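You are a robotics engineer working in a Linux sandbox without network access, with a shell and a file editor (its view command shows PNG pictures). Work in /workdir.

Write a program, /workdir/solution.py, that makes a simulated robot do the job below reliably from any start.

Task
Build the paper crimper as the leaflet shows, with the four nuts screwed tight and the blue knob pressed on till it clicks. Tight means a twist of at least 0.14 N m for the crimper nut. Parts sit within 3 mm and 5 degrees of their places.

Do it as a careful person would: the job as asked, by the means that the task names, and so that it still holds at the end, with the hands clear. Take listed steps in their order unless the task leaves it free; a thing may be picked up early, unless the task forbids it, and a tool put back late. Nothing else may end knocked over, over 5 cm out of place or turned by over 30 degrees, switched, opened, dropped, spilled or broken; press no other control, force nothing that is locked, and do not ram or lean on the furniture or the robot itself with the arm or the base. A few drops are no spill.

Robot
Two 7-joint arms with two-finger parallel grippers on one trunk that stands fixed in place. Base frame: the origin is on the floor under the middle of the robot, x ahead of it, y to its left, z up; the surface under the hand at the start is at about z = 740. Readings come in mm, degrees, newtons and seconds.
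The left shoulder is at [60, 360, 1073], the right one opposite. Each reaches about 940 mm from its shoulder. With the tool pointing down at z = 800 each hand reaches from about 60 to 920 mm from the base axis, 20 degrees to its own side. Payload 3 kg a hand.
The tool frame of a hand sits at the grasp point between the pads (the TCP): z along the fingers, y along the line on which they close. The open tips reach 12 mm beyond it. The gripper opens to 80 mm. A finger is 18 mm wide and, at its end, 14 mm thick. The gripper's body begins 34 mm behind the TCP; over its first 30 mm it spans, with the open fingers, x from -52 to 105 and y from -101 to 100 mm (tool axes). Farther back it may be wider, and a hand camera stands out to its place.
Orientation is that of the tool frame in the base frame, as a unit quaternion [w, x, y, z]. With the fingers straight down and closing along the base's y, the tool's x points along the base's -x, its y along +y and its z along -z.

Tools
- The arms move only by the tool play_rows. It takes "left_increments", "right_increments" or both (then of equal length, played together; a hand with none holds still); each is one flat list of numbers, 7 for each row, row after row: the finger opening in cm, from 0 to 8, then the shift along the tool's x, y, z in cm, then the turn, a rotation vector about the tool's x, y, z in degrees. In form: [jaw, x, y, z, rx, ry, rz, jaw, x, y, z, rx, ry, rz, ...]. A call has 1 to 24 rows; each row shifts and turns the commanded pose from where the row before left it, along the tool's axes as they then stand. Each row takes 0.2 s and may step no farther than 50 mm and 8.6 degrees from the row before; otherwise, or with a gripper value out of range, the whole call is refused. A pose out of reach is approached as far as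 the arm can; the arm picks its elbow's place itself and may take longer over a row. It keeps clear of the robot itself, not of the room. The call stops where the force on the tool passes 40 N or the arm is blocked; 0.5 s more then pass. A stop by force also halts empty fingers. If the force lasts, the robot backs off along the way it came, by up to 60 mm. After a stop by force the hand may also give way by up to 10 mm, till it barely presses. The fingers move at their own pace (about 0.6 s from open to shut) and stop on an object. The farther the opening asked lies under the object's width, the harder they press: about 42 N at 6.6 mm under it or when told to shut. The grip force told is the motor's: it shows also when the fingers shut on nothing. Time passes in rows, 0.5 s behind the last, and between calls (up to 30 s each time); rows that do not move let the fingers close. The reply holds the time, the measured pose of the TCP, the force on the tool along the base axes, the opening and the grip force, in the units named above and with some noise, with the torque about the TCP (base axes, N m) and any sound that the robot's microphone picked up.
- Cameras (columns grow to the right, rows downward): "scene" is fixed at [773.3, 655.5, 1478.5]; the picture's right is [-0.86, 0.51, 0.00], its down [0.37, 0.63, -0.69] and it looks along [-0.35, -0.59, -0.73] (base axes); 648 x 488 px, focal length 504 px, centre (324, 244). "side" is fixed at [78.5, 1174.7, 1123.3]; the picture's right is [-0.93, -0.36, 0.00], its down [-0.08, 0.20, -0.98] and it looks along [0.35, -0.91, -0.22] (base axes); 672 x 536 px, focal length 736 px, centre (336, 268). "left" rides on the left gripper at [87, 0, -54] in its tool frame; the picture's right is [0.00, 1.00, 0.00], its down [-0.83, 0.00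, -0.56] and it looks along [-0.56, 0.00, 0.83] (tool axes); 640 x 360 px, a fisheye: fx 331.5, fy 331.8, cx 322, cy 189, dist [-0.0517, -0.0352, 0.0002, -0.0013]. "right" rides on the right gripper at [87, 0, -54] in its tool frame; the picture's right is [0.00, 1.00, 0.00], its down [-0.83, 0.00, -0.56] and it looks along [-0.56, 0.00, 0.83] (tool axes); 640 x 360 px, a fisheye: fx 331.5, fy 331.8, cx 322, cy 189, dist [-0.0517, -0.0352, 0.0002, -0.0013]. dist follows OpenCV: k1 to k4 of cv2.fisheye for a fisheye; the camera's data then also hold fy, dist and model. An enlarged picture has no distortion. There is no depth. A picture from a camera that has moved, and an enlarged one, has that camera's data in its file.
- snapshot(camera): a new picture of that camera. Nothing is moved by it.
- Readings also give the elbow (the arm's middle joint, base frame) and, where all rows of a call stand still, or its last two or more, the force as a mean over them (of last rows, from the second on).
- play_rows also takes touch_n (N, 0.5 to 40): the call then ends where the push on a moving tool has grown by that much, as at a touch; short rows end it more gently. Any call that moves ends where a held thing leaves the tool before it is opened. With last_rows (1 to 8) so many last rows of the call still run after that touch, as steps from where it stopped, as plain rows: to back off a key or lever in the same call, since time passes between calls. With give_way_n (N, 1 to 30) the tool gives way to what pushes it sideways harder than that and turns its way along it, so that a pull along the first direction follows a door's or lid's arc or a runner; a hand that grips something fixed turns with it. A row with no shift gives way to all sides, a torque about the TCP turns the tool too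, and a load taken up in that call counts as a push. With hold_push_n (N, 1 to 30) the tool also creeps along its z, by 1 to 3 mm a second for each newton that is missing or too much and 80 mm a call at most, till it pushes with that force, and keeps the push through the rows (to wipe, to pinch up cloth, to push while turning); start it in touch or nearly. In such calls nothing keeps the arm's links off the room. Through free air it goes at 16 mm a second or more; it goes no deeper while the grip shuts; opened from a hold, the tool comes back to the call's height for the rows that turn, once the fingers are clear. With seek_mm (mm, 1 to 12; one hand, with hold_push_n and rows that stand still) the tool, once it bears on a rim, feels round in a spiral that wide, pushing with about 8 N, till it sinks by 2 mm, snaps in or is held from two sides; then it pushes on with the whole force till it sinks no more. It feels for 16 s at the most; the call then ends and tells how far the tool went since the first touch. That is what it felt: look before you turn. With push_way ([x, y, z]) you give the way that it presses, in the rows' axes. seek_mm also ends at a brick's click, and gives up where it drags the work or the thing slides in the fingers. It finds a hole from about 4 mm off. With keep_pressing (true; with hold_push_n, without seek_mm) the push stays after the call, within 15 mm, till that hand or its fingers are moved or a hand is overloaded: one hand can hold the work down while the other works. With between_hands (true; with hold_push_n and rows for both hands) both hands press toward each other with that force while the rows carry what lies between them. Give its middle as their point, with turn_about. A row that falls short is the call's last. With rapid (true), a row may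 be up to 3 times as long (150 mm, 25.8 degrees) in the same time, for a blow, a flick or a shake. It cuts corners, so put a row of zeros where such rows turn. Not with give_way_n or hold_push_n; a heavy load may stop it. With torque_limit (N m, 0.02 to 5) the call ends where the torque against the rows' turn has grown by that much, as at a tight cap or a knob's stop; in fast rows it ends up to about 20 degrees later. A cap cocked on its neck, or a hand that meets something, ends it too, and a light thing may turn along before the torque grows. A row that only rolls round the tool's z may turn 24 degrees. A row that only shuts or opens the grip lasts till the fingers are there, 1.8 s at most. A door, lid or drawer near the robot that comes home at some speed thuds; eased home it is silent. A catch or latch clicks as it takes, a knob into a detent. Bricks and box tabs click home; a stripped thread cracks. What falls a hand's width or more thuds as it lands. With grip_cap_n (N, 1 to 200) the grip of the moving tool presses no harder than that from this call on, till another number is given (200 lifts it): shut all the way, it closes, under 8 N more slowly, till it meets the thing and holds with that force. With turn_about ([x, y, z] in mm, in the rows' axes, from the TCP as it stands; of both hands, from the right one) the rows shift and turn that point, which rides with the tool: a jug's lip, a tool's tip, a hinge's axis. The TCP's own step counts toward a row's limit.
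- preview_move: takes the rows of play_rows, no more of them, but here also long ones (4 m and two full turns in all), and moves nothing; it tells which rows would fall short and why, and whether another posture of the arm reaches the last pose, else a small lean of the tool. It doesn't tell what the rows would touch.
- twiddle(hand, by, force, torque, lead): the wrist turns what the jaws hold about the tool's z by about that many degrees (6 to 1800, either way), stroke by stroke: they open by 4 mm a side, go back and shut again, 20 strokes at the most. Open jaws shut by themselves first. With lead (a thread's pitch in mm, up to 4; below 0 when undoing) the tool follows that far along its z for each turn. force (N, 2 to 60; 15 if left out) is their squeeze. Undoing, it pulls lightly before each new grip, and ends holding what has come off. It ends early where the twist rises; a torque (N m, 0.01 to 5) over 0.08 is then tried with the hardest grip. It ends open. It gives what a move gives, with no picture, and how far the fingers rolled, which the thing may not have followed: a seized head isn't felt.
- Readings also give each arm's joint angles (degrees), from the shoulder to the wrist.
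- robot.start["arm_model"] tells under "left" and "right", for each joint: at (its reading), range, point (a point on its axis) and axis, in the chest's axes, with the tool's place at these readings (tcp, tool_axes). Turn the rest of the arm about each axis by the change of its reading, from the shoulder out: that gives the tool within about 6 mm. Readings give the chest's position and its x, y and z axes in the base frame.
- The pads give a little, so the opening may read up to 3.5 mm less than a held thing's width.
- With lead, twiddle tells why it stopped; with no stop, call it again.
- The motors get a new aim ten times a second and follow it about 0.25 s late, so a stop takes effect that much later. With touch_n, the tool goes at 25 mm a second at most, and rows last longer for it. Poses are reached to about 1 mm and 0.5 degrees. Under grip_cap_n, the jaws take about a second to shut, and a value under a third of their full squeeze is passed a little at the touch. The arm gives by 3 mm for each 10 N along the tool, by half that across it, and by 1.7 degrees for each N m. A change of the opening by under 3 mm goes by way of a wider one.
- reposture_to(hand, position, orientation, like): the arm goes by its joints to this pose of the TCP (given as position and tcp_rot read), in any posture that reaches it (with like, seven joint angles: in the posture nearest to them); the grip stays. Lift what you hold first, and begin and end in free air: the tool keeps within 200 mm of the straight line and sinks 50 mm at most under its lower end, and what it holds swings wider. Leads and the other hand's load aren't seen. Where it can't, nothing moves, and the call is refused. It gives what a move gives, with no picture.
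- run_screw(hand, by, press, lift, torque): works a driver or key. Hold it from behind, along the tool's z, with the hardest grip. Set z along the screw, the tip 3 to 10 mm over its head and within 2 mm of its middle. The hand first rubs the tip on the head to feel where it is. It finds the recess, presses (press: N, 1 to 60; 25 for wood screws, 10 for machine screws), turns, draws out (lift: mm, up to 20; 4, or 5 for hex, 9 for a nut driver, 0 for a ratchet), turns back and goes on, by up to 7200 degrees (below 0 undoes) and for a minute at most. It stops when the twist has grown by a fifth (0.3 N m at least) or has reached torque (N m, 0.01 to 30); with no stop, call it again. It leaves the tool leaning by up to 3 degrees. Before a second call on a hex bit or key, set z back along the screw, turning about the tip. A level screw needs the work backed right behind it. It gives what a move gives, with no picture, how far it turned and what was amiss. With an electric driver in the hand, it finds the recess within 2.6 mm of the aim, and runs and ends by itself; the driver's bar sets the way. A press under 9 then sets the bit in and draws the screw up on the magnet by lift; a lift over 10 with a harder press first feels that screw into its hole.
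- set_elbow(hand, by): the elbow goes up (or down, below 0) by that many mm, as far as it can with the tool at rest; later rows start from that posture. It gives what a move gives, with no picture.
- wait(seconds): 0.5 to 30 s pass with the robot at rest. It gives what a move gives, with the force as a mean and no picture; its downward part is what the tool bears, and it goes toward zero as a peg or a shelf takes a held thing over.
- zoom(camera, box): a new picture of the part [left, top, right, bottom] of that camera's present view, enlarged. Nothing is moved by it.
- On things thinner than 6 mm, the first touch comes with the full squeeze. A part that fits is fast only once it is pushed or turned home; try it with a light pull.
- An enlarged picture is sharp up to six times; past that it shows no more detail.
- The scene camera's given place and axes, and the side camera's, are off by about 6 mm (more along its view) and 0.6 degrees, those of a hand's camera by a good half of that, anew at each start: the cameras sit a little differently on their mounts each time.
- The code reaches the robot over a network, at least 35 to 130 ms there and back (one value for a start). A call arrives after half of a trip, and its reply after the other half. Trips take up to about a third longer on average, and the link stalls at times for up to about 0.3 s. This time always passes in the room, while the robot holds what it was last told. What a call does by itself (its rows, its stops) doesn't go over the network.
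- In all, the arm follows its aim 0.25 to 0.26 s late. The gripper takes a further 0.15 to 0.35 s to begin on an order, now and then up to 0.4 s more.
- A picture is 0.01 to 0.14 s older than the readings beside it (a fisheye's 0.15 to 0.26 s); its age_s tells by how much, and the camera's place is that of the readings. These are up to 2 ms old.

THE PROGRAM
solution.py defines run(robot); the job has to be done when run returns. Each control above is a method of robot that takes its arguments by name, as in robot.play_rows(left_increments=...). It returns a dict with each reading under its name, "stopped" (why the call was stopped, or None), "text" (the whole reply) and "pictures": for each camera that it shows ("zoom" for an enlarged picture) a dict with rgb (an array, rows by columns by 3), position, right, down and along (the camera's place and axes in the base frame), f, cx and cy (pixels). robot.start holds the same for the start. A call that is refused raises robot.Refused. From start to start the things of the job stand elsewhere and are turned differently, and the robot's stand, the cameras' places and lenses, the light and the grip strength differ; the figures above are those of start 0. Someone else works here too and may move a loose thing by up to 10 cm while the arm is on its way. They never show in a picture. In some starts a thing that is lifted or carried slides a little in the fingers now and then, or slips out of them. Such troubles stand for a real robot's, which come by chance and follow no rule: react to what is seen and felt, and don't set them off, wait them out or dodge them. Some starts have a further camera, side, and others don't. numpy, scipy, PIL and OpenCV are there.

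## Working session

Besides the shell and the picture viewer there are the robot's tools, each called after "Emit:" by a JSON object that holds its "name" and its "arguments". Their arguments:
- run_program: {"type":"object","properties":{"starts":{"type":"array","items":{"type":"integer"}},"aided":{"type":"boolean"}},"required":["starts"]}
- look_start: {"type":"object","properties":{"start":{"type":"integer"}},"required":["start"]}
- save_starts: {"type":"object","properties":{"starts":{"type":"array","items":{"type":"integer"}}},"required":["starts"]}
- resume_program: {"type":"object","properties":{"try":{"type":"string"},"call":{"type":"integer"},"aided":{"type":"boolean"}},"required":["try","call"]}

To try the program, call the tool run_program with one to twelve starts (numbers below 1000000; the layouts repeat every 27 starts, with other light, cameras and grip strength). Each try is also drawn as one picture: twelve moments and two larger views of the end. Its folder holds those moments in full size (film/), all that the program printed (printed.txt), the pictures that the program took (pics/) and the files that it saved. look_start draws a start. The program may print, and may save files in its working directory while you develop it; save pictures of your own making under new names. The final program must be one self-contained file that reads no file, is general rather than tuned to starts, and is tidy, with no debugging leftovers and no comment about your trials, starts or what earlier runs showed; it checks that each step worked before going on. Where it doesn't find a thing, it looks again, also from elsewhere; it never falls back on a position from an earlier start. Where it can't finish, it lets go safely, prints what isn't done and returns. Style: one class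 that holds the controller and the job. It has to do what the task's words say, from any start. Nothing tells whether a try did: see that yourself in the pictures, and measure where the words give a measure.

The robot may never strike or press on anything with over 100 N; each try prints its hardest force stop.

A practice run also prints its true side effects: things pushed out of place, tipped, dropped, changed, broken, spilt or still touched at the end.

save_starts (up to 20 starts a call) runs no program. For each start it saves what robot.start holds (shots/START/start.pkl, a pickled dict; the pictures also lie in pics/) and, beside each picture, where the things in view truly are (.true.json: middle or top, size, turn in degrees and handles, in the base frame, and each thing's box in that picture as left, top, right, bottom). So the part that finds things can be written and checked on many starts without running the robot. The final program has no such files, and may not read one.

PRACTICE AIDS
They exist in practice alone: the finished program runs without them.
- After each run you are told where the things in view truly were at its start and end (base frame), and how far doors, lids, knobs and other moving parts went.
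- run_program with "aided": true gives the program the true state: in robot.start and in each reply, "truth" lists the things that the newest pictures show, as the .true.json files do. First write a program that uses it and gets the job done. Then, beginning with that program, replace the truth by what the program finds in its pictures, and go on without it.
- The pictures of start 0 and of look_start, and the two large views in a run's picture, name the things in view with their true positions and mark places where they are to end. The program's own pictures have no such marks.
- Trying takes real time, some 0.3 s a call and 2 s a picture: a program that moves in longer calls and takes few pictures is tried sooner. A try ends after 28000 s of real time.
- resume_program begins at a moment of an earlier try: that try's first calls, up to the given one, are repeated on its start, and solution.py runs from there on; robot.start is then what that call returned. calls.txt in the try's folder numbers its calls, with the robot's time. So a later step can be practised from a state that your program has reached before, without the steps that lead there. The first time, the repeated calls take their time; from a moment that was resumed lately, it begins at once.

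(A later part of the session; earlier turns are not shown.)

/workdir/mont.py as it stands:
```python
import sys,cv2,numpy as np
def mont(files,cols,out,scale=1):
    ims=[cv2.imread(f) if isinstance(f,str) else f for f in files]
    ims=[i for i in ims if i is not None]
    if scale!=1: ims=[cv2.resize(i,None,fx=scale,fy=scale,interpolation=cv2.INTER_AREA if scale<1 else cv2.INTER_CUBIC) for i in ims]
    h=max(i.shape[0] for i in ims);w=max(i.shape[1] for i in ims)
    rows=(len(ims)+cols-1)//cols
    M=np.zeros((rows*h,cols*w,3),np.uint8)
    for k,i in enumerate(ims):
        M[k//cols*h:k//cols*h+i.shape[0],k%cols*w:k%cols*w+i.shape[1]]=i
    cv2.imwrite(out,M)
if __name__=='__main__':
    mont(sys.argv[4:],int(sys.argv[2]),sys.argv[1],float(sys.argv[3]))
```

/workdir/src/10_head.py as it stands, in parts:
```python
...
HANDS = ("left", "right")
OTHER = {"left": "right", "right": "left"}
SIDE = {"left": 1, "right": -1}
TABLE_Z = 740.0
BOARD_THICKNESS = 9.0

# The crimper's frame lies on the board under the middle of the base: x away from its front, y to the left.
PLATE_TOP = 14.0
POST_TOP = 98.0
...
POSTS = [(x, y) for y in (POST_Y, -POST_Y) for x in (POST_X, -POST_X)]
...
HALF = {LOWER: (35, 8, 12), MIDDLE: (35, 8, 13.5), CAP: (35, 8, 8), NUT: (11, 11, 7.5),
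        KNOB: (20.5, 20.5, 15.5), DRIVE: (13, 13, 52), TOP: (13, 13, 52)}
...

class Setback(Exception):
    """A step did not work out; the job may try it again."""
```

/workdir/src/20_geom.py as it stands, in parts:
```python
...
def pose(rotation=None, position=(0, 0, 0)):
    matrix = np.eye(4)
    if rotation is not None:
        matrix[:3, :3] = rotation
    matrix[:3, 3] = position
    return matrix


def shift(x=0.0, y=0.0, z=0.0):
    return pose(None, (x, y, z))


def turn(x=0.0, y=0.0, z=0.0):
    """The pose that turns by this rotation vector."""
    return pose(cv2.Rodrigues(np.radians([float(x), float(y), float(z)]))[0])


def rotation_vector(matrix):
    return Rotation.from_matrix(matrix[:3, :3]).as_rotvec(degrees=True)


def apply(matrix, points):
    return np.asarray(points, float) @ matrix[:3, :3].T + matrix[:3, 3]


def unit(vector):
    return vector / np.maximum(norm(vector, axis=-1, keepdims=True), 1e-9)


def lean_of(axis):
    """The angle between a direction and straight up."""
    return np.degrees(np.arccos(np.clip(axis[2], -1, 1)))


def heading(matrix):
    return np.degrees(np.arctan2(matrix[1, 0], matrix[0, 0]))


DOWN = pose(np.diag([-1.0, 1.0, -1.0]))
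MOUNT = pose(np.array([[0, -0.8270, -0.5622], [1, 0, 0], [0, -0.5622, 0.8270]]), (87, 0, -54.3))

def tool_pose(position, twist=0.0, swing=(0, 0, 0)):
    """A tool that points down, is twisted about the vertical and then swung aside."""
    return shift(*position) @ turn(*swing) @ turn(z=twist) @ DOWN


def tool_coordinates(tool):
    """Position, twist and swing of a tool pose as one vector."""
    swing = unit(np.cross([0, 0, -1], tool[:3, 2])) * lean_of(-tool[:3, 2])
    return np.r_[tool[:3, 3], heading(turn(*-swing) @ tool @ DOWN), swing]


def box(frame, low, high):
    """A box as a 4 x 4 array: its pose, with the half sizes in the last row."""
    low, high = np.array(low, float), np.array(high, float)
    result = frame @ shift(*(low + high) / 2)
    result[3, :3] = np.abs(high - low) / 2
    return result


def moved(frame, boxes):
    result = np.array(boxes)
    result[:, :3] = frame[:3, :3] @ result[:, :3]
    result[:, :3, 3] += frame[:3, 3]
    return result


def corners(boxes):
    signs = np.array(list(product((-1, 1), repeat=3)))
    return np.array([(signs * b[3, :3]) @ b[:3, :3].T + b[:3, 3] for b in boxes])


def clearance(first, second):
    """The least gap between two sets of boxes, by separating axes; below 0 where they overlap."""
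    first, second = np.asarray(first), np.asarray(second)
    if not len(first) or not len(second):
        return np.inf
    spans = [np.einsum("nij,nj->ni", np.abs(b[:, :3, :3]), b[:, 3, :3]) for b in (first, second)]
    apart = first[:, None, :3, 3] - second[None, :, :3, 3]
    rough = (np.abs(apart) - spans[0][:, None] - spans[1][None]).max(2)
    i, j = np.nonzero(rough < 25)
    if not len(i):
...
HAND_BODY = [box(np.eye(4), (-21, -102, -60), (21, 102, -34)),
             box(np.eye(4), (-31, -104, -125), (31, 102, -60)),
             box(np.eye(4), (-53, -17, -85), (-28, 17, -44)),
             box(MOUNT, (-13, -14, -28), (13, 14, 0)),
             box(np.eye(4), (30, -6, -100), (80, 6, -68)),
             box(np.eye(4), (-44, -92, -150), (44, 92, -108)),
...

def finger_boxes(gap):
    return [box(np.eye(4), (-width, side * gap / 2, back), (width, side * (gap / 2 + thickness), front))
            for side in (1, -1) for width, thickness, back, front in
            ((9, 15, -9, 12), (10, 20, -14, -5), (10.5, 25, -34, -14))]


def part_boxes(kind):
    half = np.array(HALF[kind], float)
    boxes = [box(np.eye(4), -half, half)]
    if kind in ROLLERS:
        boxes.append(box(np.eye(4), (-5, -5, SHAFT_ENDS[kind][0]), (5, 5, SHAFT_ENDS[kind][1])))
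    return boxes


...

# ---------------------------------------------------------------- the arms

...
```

Emit:
{"name": "resume_program", "arguments": {"try": "runs/011_start2", "call": 154, "aided": true}}

```text
start 2: the program ran to its end; ended at 429 s after 55 calls; force stops 0; side effects: none; picture: runs/012_start2/film.png
truly, at the start (base frame, mm): lower bearing middle [586.0, 166.0, 761.0], turned -118.0 degrees; lower bearing middle [440.0, 434.0, 752.0], turned 101.0 degrees; drive roller middle [388.0, -278.0, 768.0], turned -177.0 degrees; middle bearing middle [538.0, 439.0, 753.0], turned -118.0 degrees; middle bearing middle [607.0, 373.0, 753.0], turned -83.0 degrees; top roller middle [458.0, -265.0, 768.0], turned -179.0 degrees; bearing cap middle [370.0, 218.0, 757.0], turned 139.0 degrees; bearing cap middle [450.0, 177.0, 757.0], turned 167.0 degrees; crimper nut middle [500.0, 80.0, 756.0], turned -100.0 degrees; crimper nut middle [736.0, 233.0, 747.0], turned 1.0 degrees; crimper nut middle [628.0, -17.0, 756.0], turned 95.0 degrees; crimper nut middle [343.0, 27.0, 756.0], turned -137.0 degrees; winding knob middle [415.0, -72.0, 764.0], turned 85.0 degrees; crimper base middle [498.0, -30.0, 798.0], turned -90.0 degrees; paper crimper leaflet middle [758.0, -30.0, 873.0], turned -90.0 degrees; paper crimper board middle [498.0, -30.0, 755.0], turned -90.0 degrees
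truly, at the end (base frame, mm): lower bearing middle [498.0, 19.0, 775.0], turned -90.0 degrees; lower bearing middle [497.0, -105.0, 775.0], turned 90.0 degrees; drive roller middle [498.0, -56.0, 787.0], turned -179.0 degrees; middle bearing middle [497.0, 18.0, 800.0], turned -90.0 degrees; middle bearing middle [498.0, -105.0, 800.0], turned -90.0 degrees; top roller middle [497.0, -43.0, 814.0], turned -179.0 degrees; bearing cap middle [381.0, 139.0, 757.0], turned 139.0 degrees; bearing cap middle [498.0, -105.0, 822.0], turned 90.0 degrees; crimper nut middle [500.0, 73.0, 756.0], turned -100.0 degrees; crimper nut middle [736.0, 233.0, 747.0], turned 1.0 degrees; crimper nut middle [628.0, -24.0, 756.0], turned 95.0 degrees; crimper nut middle [472.0, 19.0, 838.0], turned -41.0 degrees; winding knob middle [498.0, -145.0, 787.0], turned 0.0 degrees; crimper base middle [497.0, -43.0, 798.0], turned -90.0 degrees; paper crimper board middle [498.0, -37.0, 755.0], turned -90.0 degrees; paper crimper leaflet middle [758.0, -30.0, 873.0], turned -90.0 degrees
```

```bash
cd /workdir; sed -n '/^move left \[...  170/,$p;' runs/012_start2/log.txt | head -0; tail -72 runs/012_start2/log.txt | cut -c1-230 | sed 's/\[-\?0\.[0-9]*, -\?0\.[0-9]*, -\?0\.[0-9]*, -\?0\.[0-9]*\]//'; python3 mont.py v/a.png 4 0.5 runs/012_start2/{l,k1,k2,k3}.png
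```

```text
    play_rows 383.2 [496.4, -230.0, 880.1]  F [0.2, 0.5, 0.5] M [-0.08, -0.02, 0.01] gap 39.6 25.9 
move right [ 496.  -174.8  787.8] 
    play_rows 385.2 [495.7, -174.3, 788.3]  F [-1.0, -1.0, -1.3] M [0.02, -0.01, -0.01] gap 39.5 26.4 
move left [496. 170. 900.] 
    play_rows 388.6 [496.8, 169.7, 900.5]  F [-0.2, 0.9, 1.0] M [0.0, -0.01, 0.03] gap 24.3 0.0 
move left [496.  70. 795.] 
    play_rows 390.2 [494.8, 69.6, 795.5]  F [0.4, 0.3, 0.7] M [-0.01, 0.01, 0.0] gap 24.3 0.0 
move left [496.  40. 795.] {'touch_n': 3}
    play_rows 392.6 [495.3, 54.6, 795.7]  F [-0.5, 0.4, 0.8] M [-0.04, -0.01, 0.0] gap 24.3 0.1 ["stopped in row 9 (left hand): the force on the tool changed by as much as was asked; the commanded pos
TRUTH knob [([496.0, -151.0, 787.0], -1.0, 90)]
move right [ 496.  -181.3  787.8] 
    play_rows 394.4 [495.2, -180.8, 788.0]  F [0.3, -0.7, -0.5] M [0.01, -0.02, -0.02] gap 39.6 25.9 
TRUTH knob [([496.0, -158.0, 787.0], -1.0, 90)]
move right [ 496.  -176.8  787.8] 
    play_rows 395.8 [495.6, -176.7, 788.7]  F [0.8, 0.5, -0.4] M [0.0, 0.03, 0.02] gap 39.6 25.9 
TRUTH knob [([496.0, -154.0, 787.0], -1.0, 90)]
move right [ 496.  -172.3  787.8] 
    play_rows 397.3 [495.5, -172.3, 788.5]  F [-0.2, 0.3, 0.0] M [0.02, 0.0, 0.02] gap 39.6 26.1 
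TRUTH knob [([496.0, -149.0, 787.0], -1.0, 90)]
move right [ 496.  -142.3  787.8] {'touch_n': 5}
    play_rows 401.2 [496.0, -153.0, 787.9]  F [0.9, -1.3, -0.5] M [-0.03, -0.01, 0.11] gap 39.6 25.9 ['heard: snap', "stopped in row 16 (right hand): the force on the tool changed by as much as was ask
TRUTH knob [([496.0, -130.0, 787.0], -1.0, 90)]
    play_rows 402.6 [496.0, -153.0, 787.9]  F [0.1, -3.2, -0.3] M [0.02, -0.02, 0.2] gap 39.6 25.8 
      left [495.7, 55.3, 796.2] [1.0, 1.9, -0.7]
    play_rows 403.7 [496.1, -152.9, 787.9]  F [-0.9, -6.4, 0.4] M [0.03, 0.02, 0.23] gap 39.6 25.5 
      left [495.7, 55.3, 796.2] [0.0, 2.9, 0.9]
    play_rows 404.9 [496.4, -152.9, 787.9]  F [-1.8, -7.7, -0.6] M [0.02, -0.03, 0.27] gap 39.6 26.6 
      left [495.7, 55.2, 796.2] [-1.2, 5.9, 0.8]
    play_rows 406.1 [496.4, -152.9, 787.9]  F [-0.9, -9.3, 1.0] M [0.03, 0.03, 0.29] gap 39.6 25.5 
      left [495.7, 55.1, 796.2] [-1.8, 8.9, 0.3]
    play_rows 407.2 [496.5, -152.8, 787.8]  F [-1.6, -12.0, 0.4] M [0.03, 0.0, 0.22] gap 39.6 26.5 
      left [495.7, 55.2, 796.2] [-1.9, 9.0, 1.2]
    play_rows 408.4 [496.5, -152.8, 787.8]  F [-0.1, -13.2, 1.1] M [0.07, -0.02, 0.2] gap 39.6 25.8 
      left [495.7, 55.1, 796.2] [-1.7, 13.0, 2.2]
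    play_rows 409.6 [496.4, -152.7, 787.8]  F [-1.9, -15.3, 0.7] M [0.03, 0.0, 0.22] gap 39.6 26.3 
      left [495.7, 55.0, 796.3] [-2.4, 15.0, 1.1]
    play_rows 410.8 [496.5, -152.6, 787.8]  F [-1.5, -16.1, 0.7] M [0.03, -0.03, 0.22] gap 39.6 26.0 
      left [495.8, 55.0, 796.3] [-3.5, 15.5, 1.5]
    play_rows 411.9 [496.5, -152.6, 787.8]  F [-2.3, -19.7, -0.4] M [0.06, 0.01, 0.17] gap 39.6 25.6 
      left [495.8, 55.0, 796.2] [-4.2, 18.2, 3.9]
    play_rows 413.1 [496.8, -152.5, 787.8]  F [-2.6, -21.9, 1.9] M [0.06, 0.0, 0.23] gap 39.6 25.7 
      left [495.8, 55.0, 796.2] [-5.3, 21.9, 6.4]
    play_rows 414.3 [496.9, -152.5, 787.8]  F [-1.0, -21.8, 2.6] M [0.05, 0.02, 0.25] gap 39.6 25.6 
      left [495.8, 54.9, 796.2] [-5.1, 23.4, 5.9]
    play_rows 415.4 [497.9, -152.1, 787.8]  F [-1.1, -22.4, 2.1] M [0.04, 0.01, 0.02] gap 39.5 26.6 
      left [496.1, 55.1, 796.2] [-6.6, 24.2, 7.0]
    play_rows 416.6 [497.8, -152.1, 787.7]  F [0.6, -24.4, 2.2] M [0.02, -0.01, 0.01] gap 39.5 26.4 
      left [496.1, 55.1, 796.2] [-5.2, 25.1, 6.5]
    play_rows 417.8 [498.1, -151.7, 787.7]  F [-1.1, -24.2, 2.6] M [0.05, -0.03, -0.01] gap 39.5 26.8 
      left [496.1, 55.0, 796.3] [-7.5, 27.6, 6.5]
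    play_rows 419.0 [498.2, -151.4, 787.5]  F [-1.5, -26.4, 2.5] M [0.03, 0.03, 0.04] gap 39.5 26.0 
      left [496.2, 54.9, 796.3] [-7.5, 29.8, 7.6]
    play_rows 420.1 [498.1, -150.4, 787.6]  F [-1.4, -27.3, 3.2] M [0.01, -0.01, 0.06] gap 39.5 26.5 
      left [496.2, 54.7, 796.3] [-6.1, 30.8, 7.5]
    play_rows 421.3 [498.1, -150.3, 787.5]  F [-1.4, -28.3, 2.9] M [0.02, -0.02, 0.1] gap 39.5 26.3 
      left [496.2, 54.6, 796.3] [-6.4, 32.5, 7.5]
    play_rows 422.5 [498.1, -150.0, 787.5]  F [-0.2, -29.4, 2.1] M [0.0, -0.02, 0.08] gap 39.5 25.9 
      left [496.0, 54.4, 796.4] [-8.7, 33.3, 7.6]
    play_rows 423.7 [498.2, -149.2, 787.2]  F [-1.9, -30.4, 2.1] M [0.01, -0.02, 0.08] gap 39.5 26.3 
      left [496.0, 54.3, 796.4] [-7.3, 34.0, 8.1]
    play_rows 424.8 [498.3, -148.3, 787.3]  F [-1.8, -31.7, 3.8] M [0.0, 0.0, 0.12] gap 39.5 26.7 
      left [496.0, 54.2, 796.4] [-6.5, 37.8, 7.8]
TRUTH knob [([498.0, -131.0, 787.0], 0.0, 90)]
TRUTH base [([497.0, -30.0, 798.0], -89.0, 0)]
TRUTH drive [([498.0, -42.0, 787.0], -6.0, 90)]
move right [ 496.  -133.   787.9] 
    play_rows 427.0 [495.9, -133.1, 787.4]  F [0.6, 0.0, -0.2] M [0.01, 0.03, -0.05] gap 59.6 0.2 
move right [ 496.  -187.4  813.3] 
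    play_rows 427.9 [495.0, -187.7, 813.2]  F [-0.3, 1.0, 0.4] M [-0.01, 0.01, 0.05] gap 59.6 0.1 
move left [495.3  89.  821.1] 
    play_rows 428.9 [495.6, 89.5, 821.4]  F [0.1, 0.1, -0.7] M [-0.02, 0.02, 0.0] gap 24.3 0.1 
TRUTH knob [([498.0, -145.0, 787.0], 0.0, 90)]
```

View /workdir/v/a.png

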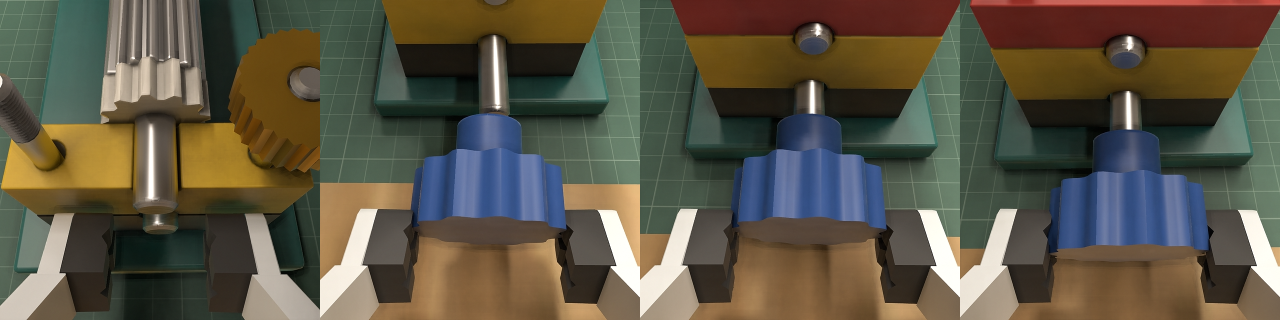

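```bash
cd /workdir; ls -la --time-style=full-iso runs/ runs/011_start2 runs/012_start2 exp1.py exp2.py | cut -c30-; for d in runs/*; do echo $d $(tail -1 $d/calls.txt); done; grep -n "snap" runs/012_start2/log.txt | cut -c1-500
```

```text
7 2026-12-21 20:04:52.912641968 +0000 exp1.py
9 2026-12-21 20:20:59.448673722 +0000 exp2.py



6 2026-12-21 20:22:48.516677306 +0000 .
6 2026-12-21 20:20:59.444673722 +0000 ..
6 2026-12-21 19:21:18.852556085 +0000 003_start0
6 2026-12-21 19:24:14.868561868 +0000 004_start0
6 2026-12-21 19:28:33.244570357 +0000 005_start0
6 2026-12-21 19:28:35.208570421 +0000 005_start4
6 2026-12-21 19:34:23.156581853 +0000 006_start2
6 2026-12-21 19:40:30.772593930 +0000 007_start2
6 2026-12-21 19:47:04.660606871 +0000 008_start2
6 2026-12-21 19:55:32.708623563 +0000 009_start2
6 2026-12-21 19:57:43.504627860 +0000 010_start2
6 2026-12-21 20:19:43.752671235 +0000 011_start2
6 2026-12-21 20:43:07.760717363 +0000 012_start2



4096 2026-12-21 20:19:43.752671235 +0000 .
4096 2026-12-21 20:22:48.516677306 +0000 ..
9320 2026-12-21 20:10:06.751974919 +0000 a.pkl
8332 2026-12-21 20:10:06.748652278 +0000 a.png
9320 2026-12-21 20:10:19.677237750 +0000 c.pkl
9709 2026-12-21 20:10:19.672652703 +0000 c.png
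3175 1970-01-01 00:00:00.000000000 +0000 calls.txt
9320 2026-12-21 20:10:54.417016836 +0000 d.pkl
2523 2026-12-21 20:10:54.412653844 +0000 d.png
9320 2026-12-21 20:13:22.174505627 +0000 e0.pkl
3143 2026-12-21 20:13:22.172658699 +0000 e0.png
9320 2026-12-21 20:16:54.030339804 +0000 e1.pkl
6038 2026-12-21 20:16:54.028665659 +0000 e1.png
9320 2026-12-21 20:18:43.660668390 +0000 e2.pkl
0294 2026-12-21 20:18:43.656669261 +0000 e2.png
4096 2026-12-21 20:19:43.700671234 +0000 film
3544 1970-01-01 00:00:00.000000000 +0000 film.png
0222 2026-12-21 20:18:48.604669423 +0000 log.txt
4096 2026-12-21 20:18:43.588503228 +0000 pics
   0 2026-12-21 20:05:19.199496705 +0000 printed.txt
8066 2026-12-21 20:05:17.889950256 +0000 solution.py



4096 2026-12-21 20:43:07.760717363 +0000 .
4096 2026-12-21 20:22:48.516677306 +0000 ..
4353 1970-01-01 00:00:00.000000000 +0000 calls.txt
4096 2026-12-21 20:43:07.724717361 +0000 film
8868 1970-01-01 00:00:00.000000000 +0000 film.png
9320 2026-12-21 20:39:14.371725205 +0000 k1.pkl
7877 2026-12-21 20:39:14.368709695 +0000 k1.png
9320 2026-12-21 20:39:46.651244889 +0000 k2.pkl
4334 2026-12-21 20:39:46.648710755 +0000 k2.png
9320 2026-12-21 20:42:17.088618051 +0000 k3.pkl
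7627 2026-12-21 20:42:17.084715698 +0000 k3.png
9320 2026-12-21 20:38:43.699477087 +0000 l.pkl
0746 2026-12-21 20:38:43.696708687 +0000 l.png
7524 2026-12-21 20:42:45.272716624 +0000 log.txt
4096 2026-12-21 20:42:45.247256291 +0000 pics
   0 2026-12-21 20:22:49.863441577 +0000 printed.txt
6628 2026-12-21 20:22:48.520677306 +0000 solution.py
runs/003_start0 18 6.6 s zoom
runs/004_start0 57 31.4 s zoom
runs/005_start0 67 81.8 s zoom
runs/005_start4 67 86.1 s zoom
runs/006_start2 40 51.1 s play_rows
runs/007_start2 120 172.5 s zoom
runs/008_start2 151 194.8 s zoom
runs/009_start2 147 245.7 s snapshot
runs/010_start2 29 25.0 s zoom
runs/011_start2 154 370.8 s play_rows
runs/012_start2 209 429.0 s snapshot
39:    play_rows 401.2 [496.0, -153.0, 787.9] [-0.381, 0.595, 0.598, 0.379] F [0.9, -1.3, -0.5] M [-0.03, -0.01, 0.11] gap 39.6 25.9 ['heard: snap', "stopped in row 16 (right hand): the force on the tool changed by as much as was asked; the commanded pose now lies on the row's line, as far along as the tool got"]
```

```bash
cd /workdir; df -h . | tail -1; python3 mont.py v/a.png 5 0.45 $(for s in 1 3 4 5 6 7 8 9 10 11 12 13 14 15 16 17 18 19 20 21; do echo shots/$s/pics/000_scene.png; done); cat runs/011_start2/pics/$(ls runs/011_start2/pics | grep zoom.json | head -1); ls runs/011_start2/pics | head -8
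cat > truths.py <<'EOF'
import json,numpy as np
def things(s):
    T={}
    for c in ['scene','left','right','side']:
        try: d=json.load(open(f'/workdir/shots/{s}/pics/000_{c}.true.json'))
        except: continue
        for t in d['things']: T[(t['name'],tuple(t['centre']))]=t
    return list(T.values())
if __name__=='__main__':
  for s in range(27):
    T=things(s); g=lambda n:[t for t in T if n in t['name']][0]
    b=np.array(g('base')['centre'])
    P=[t for t in T if t['name'] in('lower bearing','middle bearing','bearing cap','crimper nut','winding knob')]
    def pts(t):
        a=np.radians(t['yaw']+90);c=np.array(t['centre'][:2])
        if 'bearing' in t['name']: return c+np.outer(np.linspace(-27,27,10),[np.cos(a),np.sin(a)]),8
        return c[None],t['size'][0]/2
    m=min((np.linalg.norm(pts(p)[0][:,None]-pts(q)[0],axis=2).min()-pts(p)[1]-pts(q)[1]) for i,p in enumerate(P) for q in P[:i])
    print(s,len(P),b,'mingap %.0f'%m,'drive',np.array(g('drive')['centre'])-b,g('drive')['yaw'],'top',np.array(g('top r')['centre'])-b,g('top r')['yaw'],'knob',np.array(g('knob')['centre'])-b,'board',(np.array(g('board')['centre'])-b)[:2],'leaf',(np.array(g('leaf')['centre'])-b)[:2],g('leaf')['yaw'])
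EOF
python3 truths.py
```

```text
/dev/vda        252G  2.0G   80G   3% /
{"position": [472.4, -56.2, 921.2], "right": [-1.0, -0.0017, 0.0031], "down": [0.0004, 0.8265, 0.5629], "along": [-0.0035, 0.5629, -0.8265], "f": 1137.8, "cx": 319.8, "cy": -37.8, "age_s": 0.226}000_left.json
000_left.png
000_right.json
000_right.png
000_scene.json
000_scene.png
000_side.json
000_side.png
0 11 [548. -80. 798.] mingap 33 drive [-110. -248.  -30.] -177.0 top [ -40. -235.  -30.] -179.0 knob [  89. -122.  -34.] board [0. 0.] leaf [262.  12.] -90.0
1 11 [548.  20. 798.] mingap 60 drive [-110. -248.  -30.] -177.0 top [ -40. -235.  -30.] -179.0 knob [ 90. -81. -34.] board [0. 0.] leaf [266.  12.] -90.0
2 11 [498. -30. 798.] mingap 33 drive [-110. -248.  -30.] -177.0 top [ -40. -235.  -30.] -179.0 knob [-83. -42. -34.] board [0. 0.] leaf [260.   0.] -90.0
3 11 [448. -30. 798.] mingap 47 drive [-110. -248.  -30.] -177.0 top [ -40. -235.  -30.] -179.0 knob [120. -78. -34.] board [0. 0.] leaf [268.  -3.] -89.0
4 11 [548. -80. 798.] mingap 19 drive [-110. -248.  -30.] -177.0 top [ -40. -235.  -30.] -179.0 knob [  79. -238.  -34.] board [0. 0.] leaf [260.   0.] -90.0
5 11 [548. -80. 798.] mingap 40 drive [-110. -248.  -30.] -178.0 top [ -40. -235.  -30.] -179.0 knob [-116.  -95.  -34.] board [0. 0.] leaf [267.  39.] -90.0
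6 11 [ 598. -180.  798.] mingap 27 drive [-110. -248.  -30.] -178.0 top [ -40. -235.  -30.] -179.0 knob [-113.  -70.  -34.] board [0. 0.] leaf [268. -37.] -90.0
7 11 [448. -30. 798.] mingap 32 drive [-110. -248.  -30.] -177.0 top [ -40. -235.  -30.] -179.0 knob [109.  13. -34.] board [0. 0.] leaf [268. -21.] -88.0
8 11 [648. -30. 798.] mingap 42 drive [-110. -248.  -30.] -177.0 top [ -40. -235.  -30.] -179.0 knob [  38. -258.  -34.] board [0. 0.] leaf [260.   0.] -90.0
9 11 [ 498. -180.  798.] mingap 29 drive [-110. -248.  -30.] -177.0 top [ -40. -235.  -30.] -179.0 knob [  13. -239.  -34.] board [0. 0.] leaf [266. -30.] -92.0
10 11 [448. -30. 798.] mingap 26 drive [-110. -248.  -30.] -177.0 top [ -40. -235.  -30.] -179.0 knob [122. -60. -34.] board [0. 0.] leaf [265. -32.] -89.0
11 11 [448. -80. 798.] mingap 51 drive [-110. -248.  -30.] -177.0 top [ -40. -235.  -30.] -179.0 knob [ -95. -122.  -34.] board [0. 0.] leaf [260.   0.] -90.0
12 11 [448. -30. 798.] mingap 50 drive [-110. -248.  -30.] -177.0 top [ -40. -235.  -30.] -179.0 knob [  54. -255.  -34.] board [0. 0.] leaf [260.   0.] -90.0
13 11 [448. -30. 798.] mingap 30 drive [-110. -248.  -30.] -177.0 top [ -40. -235.  -30.] -179.0 knob [105.  55. -34.] board [0. 0.] leaf [260.   0.] -90.0
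14 11 [448. -30. 798.] mingap 28 drive [-110. -248.  -30.] -177.0 top [ -40. -235.  -30.] -179.0 knob [ 111. -231.  -34.] board [0. 0.] leaf [268.  28.] -90.0
15 11 [448. -30. 798.] mingap 51 drive [-110. -248.  -30.] -177.0 top [ -40. -235.  -30.] -178.0 knob [ 114. -279.  -34.] board [0. 0.] leaf [267.   8.] -89.0
16 11 [448. -30. 798.] mingap 27 drive [-110. -248.  -30.] -178.0 top [ -40. -235.  -30.] -179.0 knob [-173. -260.  -43.] board [0. 0.] leaf [260.   0.] -90.0
17 11 [598. -30. 798.] mingap 26 drive [-110. -248.  -30.] -178.0 top [ -40. -235.  -30.] -179.0 knob [103.  31. -34.] board [0. 0.] leaf [260.   0.] -90.0
18 11 [498. -30. 798.] mingap 38 drive [-110. -248.  -30.] -177.0 top [ -40. -235.  -30.] -179.0 knob [-20. 125. -34.] board [0. 0.] leaf [260.   0.] -90.0
19 11 [ 548. -180.  798.] mingap 33 drive [-110. -248.  -30.] -177.0 top [ -40. -235.  -30.] -179.0 knob [ 109. -275.  -34.] board [0. 0.] leaf [264.  -1.] -91.0
20 11 [498. -80. 798.] mingap 29 drive [-110. -248.  -30.] -177.0 top [ -40. -235.  -30.] -179.0 knob [-159. -172.  -34.] board [0. 0.] leaf [260.   0.] -90.0
21 11 [448. -80. 798.] mingap 40 drive [-110. -248.  -30.] -177.0 top [ -40. -235.  -30.] -179.0 knob [ 126. -159.  -34.] board [0. 0.] leaf [260.   0.] -90.0
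22 11 [ 498. -130.  798.] mingap 25 drive [-110. -248.  -30.] -177.0 top [ -40. -235.  -30.] -179.0 knob [ 110. -148.  -34.] board [0. 0.] leaf [260.   0.] -90.0
23 11 [ 598. -130.  798.] mingap 42 drive [-110. -248.  -30.] -177.0 top [ -40. -235.  -30.] -179.0 knob [  26. -152.  -34.] board [0. 0.] leaf [263.  53.] -90.0
24 11 [ 498. -130.  798.] mingap 28 drive [-110. -248.  -30.] -177.0 top [ -40. -235.  -30.] -179.0 knob [-91. -24. -34.] board [0. 0.] leaf [262.   9.] -89.0
25 11 [ 598. -130.  798.] mingap 33 drive [-110. -248.  -30.] -177.0 top [ -40. -235.  -30.] -179.0 knob [ 128. -261.  -34.] board [0. 0.] leaf [268.   9.] -88.0
26 11 [ 498. -130.  798.] mingap 32 drive [-110. -248.  -30.] -177.0 top [ -40. -235.  -30.] -179.0 knob [  59. -247.  -34.] board [0. 0.] leaf [264.  21.] -91.0
```

View /workdir/v/a.png

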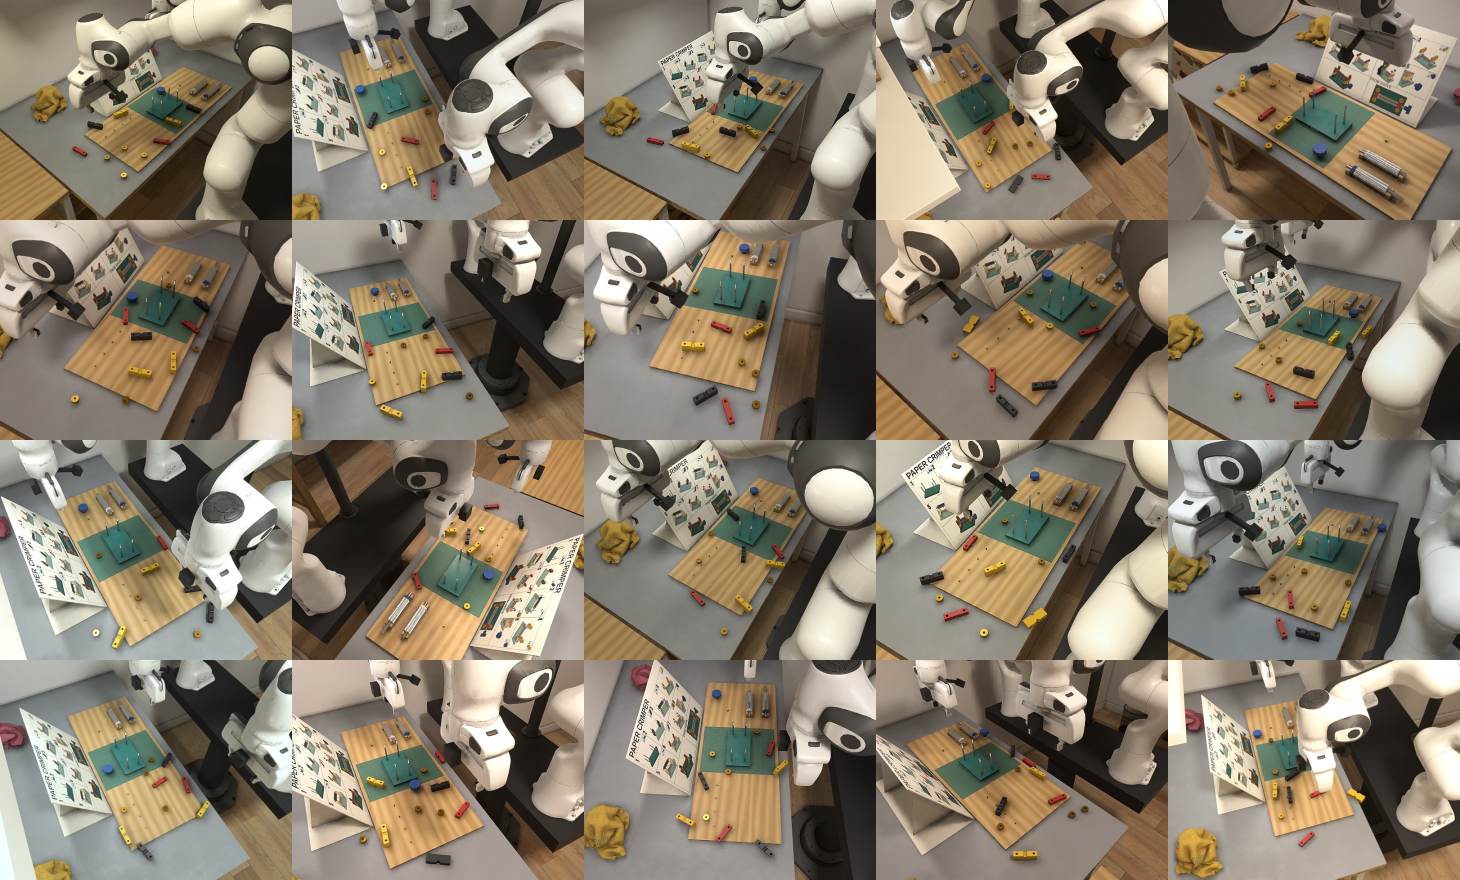

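```bash
cd /workdir; ls shots/*/pics/000_side.png | tr '\n' ' '; python3 mont.py v/a.png 4 0.55 $(ls shots/{0,1,2,3,4,5,6,7,8,9,10,11,12,13,14,15,16,17,18,19,20,21,22,23,24}/pics/000_side.png 2>/dev/null | head -8) shots/{5,12,17,21}/pics/000_scene.png
```

```text
shots/0/pics/000_side.png shots/1/pics/000_side.png shots/10/pics/000_side.png shots/11/pics/000_side.png shots/12/pics/000_side.png shots/13/pics/000_side.png shots/14/pics/000_side.png shots/15/pics/000_side.png shots/16/pics/000_side.png shots/17/pics/000_side.png shots/18/pics/000_side.png shots/19/pics/000_side.png shots/2/pics/000_side.png shots/20/pics/000_side.png shots/21/pics/000_side.png shots/22/pics/000_side.png shots/23/pics/000_side.png shots/24/pics/000_side.png shots/25/pics/000_side.png shots/26/pics/000_side.png shots/27/pics/000_side.png shots/28/pics/000_side.png shots/29/pics/000_side.png shots/3/pics/000_side.png shots/30/pics/000_side.png shots/31/pics/000_side.png shots/32/pics/000_side.png shots/33/pics/000_side.png shots/34/pics/000_side.png shots/35/pics/000_side.png shots/36/pics/000_side.png shots/37/pics/000_side.png shots/38/pics/000_side.png shots/39/pics/000_side.png shots/4/pics/000_side.png shots/5/pics/000_side.png shots/6/pics/000_side.png shots/7/pics/000_side.png shots/8/pics/000_side.png shots/9/pics/000_side.png 
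```

View /workdir/v/a.png

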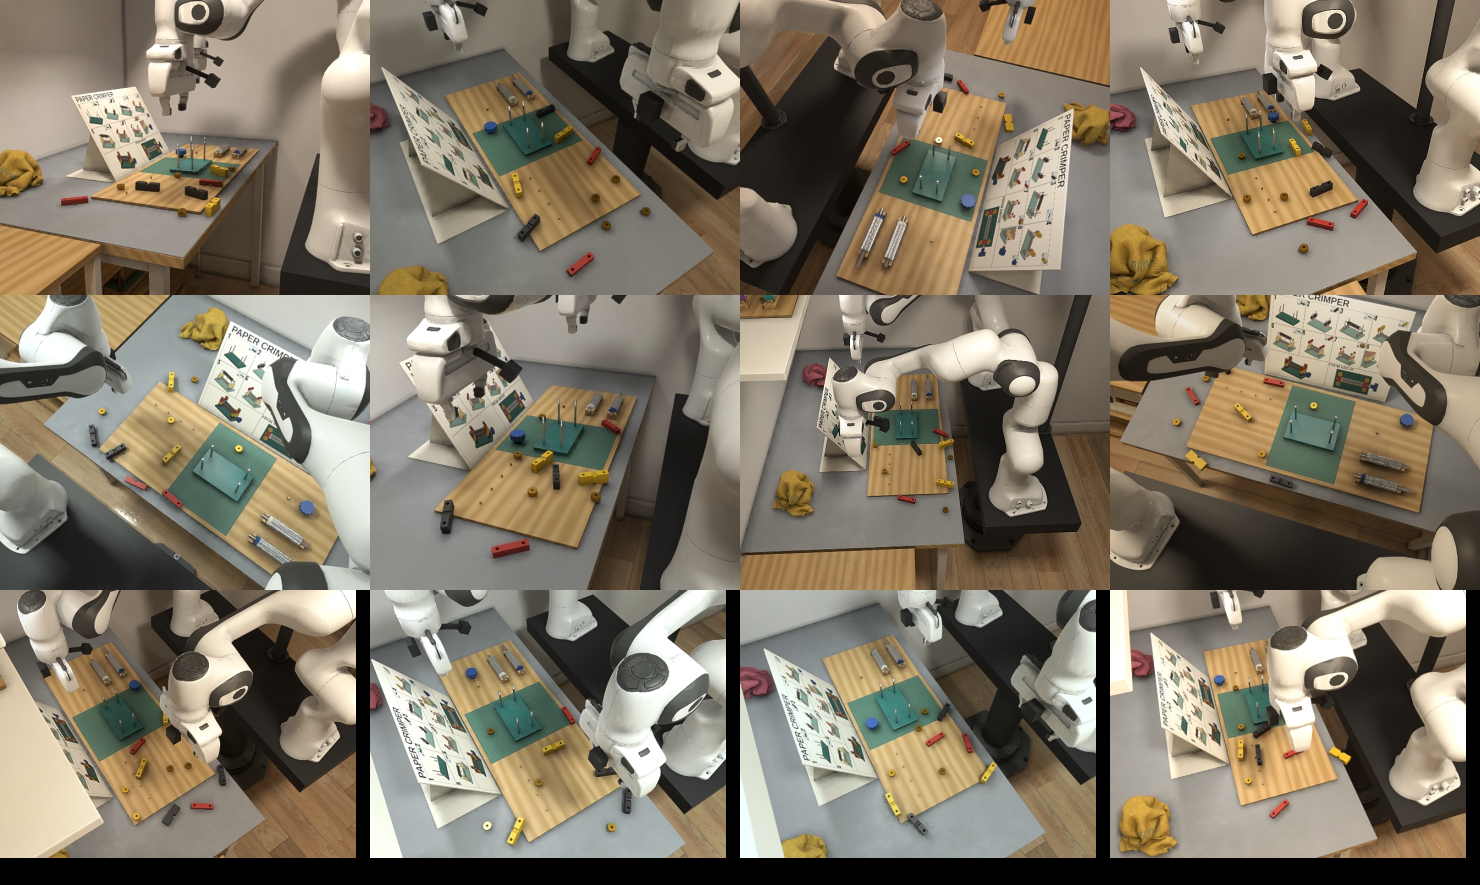

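```bash
cd /workdir; cat > /tmp/a.py <<'EOF'
import json,numpy as np
from truths import things
A=[];B=[]
for s,cam,px in ((5,'scene',(187,427)),(12,'scene',(75,478)),(17,'scene',(28,400)),(14,'side',(88,135)),(21,'scene',(38,150))):
    j=json.load(open(f'shots/{s}/pics/000_{cam}.json')); b=[t for t in things(s) if 'base' in t['name']][0]['centre']
    d=np.array(j['along'])+np.array(j['right'])*(px[0]-j['cx'])/j['f']+np.array(j['down'])*(px[1]-j['cy'])/j['f']
    p=np.array(j['position'])-[b[0],b[1],0]
    print(s,p.round(),[ (p+d*(z-p[2])/d[2]).round() for z in (1100,1200,1300)])
EOF
PYTHONPATH=. python3 /tmp/a.py
```

```text
5 [ 249.  727. 1902.] [array([ 252.,  433., 1100.]), array([ 251.,  470., 1200.]), array([ 251.,  506., 1300.])]
12 [ 214.  564. 1590.] [array([ 338.,  372., 1100.]), array([ 313.,  412., 1200.]), array([ 287.,  451., 1300.])]
17 [ 207.  571. 1610.] [array([ 394.,  311., 1100.]), array([ 358.,  362., 1200.]), array([ 321.,  413., 1300.])]
14 [ -26. 1276. 2071.] [array([ 447.,   20., 1100.]), array([ 398.,  149., 1200.]), array([ 349.,  279., 1300.])]
21 [ 160.  892. 1798.] [array([ 362.,   64., 1100.]), array([ 333.,  182., 1200.]), array([ 304.,  301., 1300.])]
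```

```bash
cd /workdir; python3 - <<'EOF'
s=open('src/20_geom.py').read()
s=s[:s.index('# ---------------------------------------------------------------- the arms')]
a=s.index('def tool_pose');b=s.index('def box(')
s=s[:a]+'''def tool_pose(position, twist=0.0, swing=(0, 0, 0)):
    """A tool that points down, is twisted about the vertical and then swung aside."""
    return shift(*position) @ turn(*swing) @ turn(z=twist) @ DOWN


def easy_twist(hand, position):
    """The twist at which the last joint of an arm is in the middle of its range."""
    x, y = position[:2] - SHOULDER[:2] * (1, SIDE[hand])
    return np.degrees(np.arctan2(y, x)) - 45 * SIDE[hand]


def tool_coordinates(hand, tool):
    """Position, twist and swing of a tool pose as one vector, with the twist as the arm has to wind it."""
    swing = unit(np.cross([0, 0, -1], tool[:3, 2])) * lean_of(-tool[:3, 2])
    easy = easy_twist(hand, tool[:3, 3])
    return np.r_[tool[:3, 3], easy + (heading(turn(*-swing) @ tool @ DOWN) - easy + 180) % 360 - 180, swing]


def tool_line(hand, stops, step=45.0, step_angle=8.0):
    """Tool poses in even steps from the first stop through the others."""
    coordinates, path = [tool_coordinates(hand, stop) for stop in stops], []
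    for start, end in zip(coordinates, coordinates[1:]):
        change = end - start
        count = np.ceil(max(norm(change[:3]) / step, (abs(change[3]) + norm(change[4:])) / step_angle, 1e-6))
        path += [tool_pose(c[:3], c[3], c[4:]) for c in start + np.outer(np.arange(1, count + 1) / count, change)]
    return path


def strain(hand, tool):
    """How awkward a tool pose is for an arm: about 0 where it is easy, over 1 where it is out of reach."""
    wrist = apply(tool, (0, 0, -230)) - SHOULDER * (1, SIDE[hand], 1)
    winding = abs(tool_coordinates(hand, tool)[3] - easy_twist(hand, tool[:3, 3]))
    return max((abs(norm(wrist) - 490) / 320) ** 4, (winding / 155) ** 4)


def facing(point, distance, twist=0.0, swing=(0, 0, 0), ahead=34.0):
    """The tool pose whose camera sees a point from that far, so many degrees ahead of the tool's axis."""
    sight = MOUNT[:3, 3] + distance * np.array([-np.sin(np.radians(ahead)), 0, np.cos(np.radians(ahead))])
    return tool_pose(point, twist, swing) @ shift(*-sight)


'''+s[b:]
s=s.replace('''DOWN = pose(''','''SHOULDER = np.array([60.0, 360.0, 1073.0])
DOWN = pose(''')
open('src/20_geom.py','w').write(s.rstrip()+'\n')
EOF
cat > src/30_view.py <<'EOF'


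# ---------------------------------------------------------------- pictures

def to_pixels(lens, points):
    """Where points, given in the camera's axes, lie in its picture."""
    flat, depth = points[..., :2], np.maximum(points[..., 2:], 1)
    if "dist" not in lens:
        return flat / depth * lens["f"] + (lens["cx"] - 0.5, lens["cy"] - 0.5)
    angle = np.arctan2(norm(flat, axis=-1, keepdims=True), depth)
    angle = angle * np.polyval([*lens["dist"][::-1], 1], angle ** 2)
    return unit(flat) * angle * (lens["f"], lens["fy"]) + (lens["cx"] - 0.5, lens["cy"] - 0.5)


def camera_of(picture):
    axes = np.stack([picture["right"], picture["down"], picture["along"]], 1)
    return pose(Rotation.from_matrix(axes).as_matrix(), picture["position"])
EOF
cat > src/50_motion.py <<'EOF'


class CrimperBuilder:
    def __init__(self, robot):
        self.robot, self.state = robot, robot.start
        self.opening = {hand: 80.0 for hand in HANDS}
        self.mount = {hand: MOUNT for hand in HANDS}
        self.load = {hand: [] for hand in HANDS}
        self.base = self.board = self.leaflet = None
        self.built = []

    # ------------------------------------------------------------ moving

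    def tool(self, hand):
        rotation = Rotation.from_quat(np.roll(self.state[hand + "_tcp_rot"], -1)).as_matrix()
        return pose(rotation, self.state[hand + "_position"])

    def rows(self, hand, path):
        steps = [inv(last) @ tool for last, tool in zip([self.tool(hand)] + path, path)]
        return [[self.opening[hand] / 10, *step[:3, 3] / 10, *rotation_vector(step)] for step in steps]

    def play(self, hand, path, rest=0, **options):
        """Moves a hand along a path and rests for some rows; tells whether it got through."""
        rows = self.rows(hand, path) + rest * [[self.opening[hand] / 10] + 6 * [0.0]]
        for first in range(0, len(rows), 24):
            increments = {hand + "_increments": np.ravel(rows[first:first + 24]).tolist()}
            self.state = self.robot.play_rows(**increments, **options)
            if self.state["stopped"]:
                return False
        return True

    def move(self, hand, goal, step=45.0, rest=0, **options):
        return self.play(hand, tool_line(hand, [self.tool(hand), goal], step), rest, **options)

    def set_fingers(self, hand, opening):
        self.opening[hand] = opening
        self.play(hand, [], rest=2)

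    def reaches(self, hand, stops):
        if max(strain(hand, stop) for stop in stops) > 1:
            return False
        path = tool_line(hand, [self.tool(hand)] + stops, 400, 60)
        reply = self.robot.preview_move(**{hand + "_increments": np.ravel(self.rows(hand, path)).tolist()})
        return "fall short" not in reply["text"]

    def tall_things(self):
        if self.base is None:
            return []
        things = [box(self.base, (-48, -82, 0), (48, 82, PLATE_TOP))]
        things += [box(self.base, (x - 3, y - 3, 0), (x + 3, y + 3, POST_TOP)) for x, y in POSTS]
        for kind, seat in self.built:
            things += list(moved(self.base @ seat, part_boxes(kind)))
        return things + list(moved(self.leaflet, LEAFLET_BODY))

    def route(self, hand, goal):
        """A path to a pose in free air that passes over the loose parts and clear of all else, or None."""
        start = self.tool(hand)
        shape = HAND_BODY + finger_boxes(max(self.opening[hand], self.state[hand + "_finger_gap"])) + self.load[hand]
        things = self.tall_things() + [box(np.eye(4), (0, -900, 0), (1200, 900, TABLE_Z + 42))]

        def room(tool):
            return clearance(moved(tool, shape), things)

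        needed = min(15, room(start) - 1, room(goal) - 1)
        for height, detour in ((0, 0), (860, 0), (900, 0), (940, 0), (900, 100), (940, 180), (1000, 100), (1050, 0)):
            stops = [shift(z=max(0, height - end[2, 3])) @ end for end in (start, goal)]
            if detour:
                middle = np.mean([tool_coordinates(hand, stop) for stop in stops], 0)
                stops.insert(1, tool_pose(middle[:3] - (detour, 0, 0), middle[3], middle[4:]))
            stops = [start] + [stop for stop in stops if stop is not None and min(
                norm(stop - start), norm(stop - goal)) > 1] + [goal]
            if all(room(tool) >= needed for tool in tool_line(hand, stops, 20)):
                return tool_line(hand, stops)
        return None

    def travel(self, hand, goal):
        """Takes a hand to a pose in free air, with the other one out of the way."""
        other = OTHER[hand]
        if self.tool(other)[1, 3] * SIDE[other] < PARKING[1] - 60:
            self.park(other)
        self.follow_route(hand, goal)

    def park(self, hand):
        self.follow_route(hand, tool_pose(np.multiply(PARKING, (1, SIDE[hand], 1))))

    def follow_route(self, hand, goal):
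        path = self.route(hand, goal)
        if path is None:
            raise RuntimeError(f"no clear way for the {hand} hand")
        if not self.play(hand, path, rest=1):
            raise RuntimeError(f"the {hand} hand was stopped on its way: {self.state['stopped']}")

    # ------------------------------------------------------------ looking

    def zoom(self, hand, points):
        """An enlarged picture of the region that holds these points."""
        lens = self.robot.start["pictures"][hand]
        pixels = to_pixels(lens, apply(inv(self.tool(hand) @ self.mount[hand]), points))
        size = np.array(lens["rgb"].shape[1::-1])
        side = np.clip(np.ptp(pixels, axis=0).max(), 60, size.min())
        corner = np.clip((pixels.min(0) + pixels.max(0) - side) / 2, 0, size - side)
        return self.robot.zoom(camera=hand, box=[int(v) for v in (*corner, *corner + side)])["pictures"]["zoom"]

    def viewpoints(self, point, span):
        """A hand and two poses side by side from which it sees a place on the table."""
        options = []
        for hand, twist, (ahead, swing) in product(HANDS, (0, 45, -45, 90, -90), ((26, 0), (38, 0), (38, 20))):
            tool = facing(point, 205 + span / 2, twist, turn(z=twist)[:3, 1] * swing, ahead)
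            pair = [tool @ shift(y=side * 45) for side in (1, -1)]
            pair.sort(key=lambda stop: norm((stop - self.tool(hand))[:3, 3]))
            away = abs(point[1] - 360 * SIDE[hand]) / 500
            options.append((max(strain(hand, stop) for stop in pair) + away + abs(twist) / 200 + (ahead + swing) / 100,
                            hand, pair))
        things, shape = self.tall_things(), HAND_BODY + finger_boxes(80)
        for _, hand, pair in sorted(options, key=lambda option: option[0]):
            if all(clearance(moved(stop, shape), things) > 15 for stop in pair) and self.reaches(hand, pair):
                return hand, pair
        raise RuntimeError("no pose from which to see that place")
EOF
python3 - <<'EOF'
s=open('/workdir/src/10_head.py').read()
s=s[:s.index('\n\nclass Setback')]
s=s.replace('BOARD_THICKNESS = 9.0','BOARD_THICKNESS = 9.0\nPARKING = (400, 480, 1020)')
open('/workdir/src/10_head.py','w').write(s)
s=open('/workdir/src/20_geom.py').read()
s=s.replace('''

def finger_boxes''','''
# The leaflet's frame lies on the table under the middle of its lower edge.
LEAFLET_SLOPE = turn(y=-65)
LEAFLET_BODY = [box(LEAFLET_SLOPE, (0, -214, -20), (296, 214, 4)), box(np.eye(4), (80, -214, 0), (196, 214, 170))]


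def finger_boxes''')
open('/workdir/src/20_geom.py','w').write(s)
EOF
cat > dev_collect.py <<'EOF'

import pickle,time,json
_f=open("log.txt","w")
def L(*a): print(*a,file=_f,flush=True)
def run(robot):
    c=CrimperBuilder(robot)
    T={}
    def note(r):
        for t in r.get('truth',[]):
            if not any(k[0]==t['name'] and norm(np.subtract(k[1],t['centre']))<12 for k in T): T[(t['name'],tuple(t['centre']))]=t
    note(robot.start)
    index=[]
    def keep(name,hand,pic,**kw):
        cv2.imwrite(f'{name}.png',pic['rgb'][:,:,::-1])
        index.append(dict(name=name,hand=hand,tool=c.tool(hand),gap=c.state[hand+'_finger_gap'],pic={k:v for k,v in pic.items() if k!='rgb'},**kw))
    def snap(name,hand,**kw):
        r=robot.snapshot(camera=hand);note(r);keep(name,hand,r['pictures'][hand],**kw)
    for h in HANDS: keep('start_'+h,h,robot.start['pictures'][h])
    n=0
    for hand,y,xs in (('right',-280,(1,0)),('left',380,(1,0)),('left',60,(0,1))):
        for far in xs:
            c.travel(hand,facing((680,y,750),440) if far else facing((360,y,750),400,swing=(0,25,0)))
            snap(f'survey{n}',hand);n+=1
    get=lambda n:[t for t in T.values() if n in t['name']]
    b=get('base')[0]['centre'];c.base=shift(b[0],b[1],749)
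    l=get('leaflet')[0];c.leaflet=shift(*l['centre'][:2],740)@turn(z=l['yaw']+90)@shift(x=-96)
    tips=apply(c.base,[(x*1.8,y*1.25,z) for x,y in POSTS for z in (70,105)])
    mid=apply(c.base,(0,0,POST_TOP))
    L('t',c.state['t'])
    def cal(hand):
        for i,(d,tw,sw) in enumerate(((270,0,(0,0,0)),(190,70,(0,0,0)),(180,0,(0,30,0)),(190,-70,(0,0,0)),(170,0,(0,-12,0)))):
            g=facing(mid,d,tw,sw,27)
            L('cal',hand,i,strain(hand,g),clearance(moved(g,HAND_BODY+finger_boxes(80)),c.tall_things()))
            c.travel(hand,g); L('   err',(c.tool(hand)-g)[:3,3].round(1),c.state[hand+'_joint angles'])
            keep(f'cal_{hand}{i}',hand,c.zoom(hand,tips))
        L('t',c.state['t'])
    cal('left');done=['left']
    parts=[t for t in T.values() if t['name'] in HALF or t['name'] in('crimper nut','winding knob')]
    parts.sort(key=lambda t:-t['centre'][1])
    for k,t in enumerate(parts):
        p=np.array([*t['centre'][:2],757.]);span={'roller':100,'nut':25,'knob':38}.get(t['name'].split()[-1],50)
        try:
            hand,pair=c.viewpoints(p,span)
            for j,g in enumerate(pair):
                c.travel(hand,g)
                keep(f'part{k}_{j}',hand,c.zoom(hand,p+span*np.r_[np.eye(3),-np.eye(3)]*(1,1,.5)),truth=t)
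            snap(f'part{k}_raw',hand,truth=t)
            L(k,t['name'],t['centre'],hand,tool_coordinates(hand,g).round(),(c.tool(hand)-g)[:3,3].round(1),c.state[hand+'_joint angles'],c.state['t'])
        except Exception as e: L(k,t,'FAIL',repr(e))
    cal('right')
    pickle.dump((index,list(T.values())),open('index.pkl','wb'))
EOF
cat src/10_head.py src/20_geom.py src/30_view.py src/50_motion.py dev_collect.py > solution.py; python3 -c "import solution"
```

```text
(no output)
```

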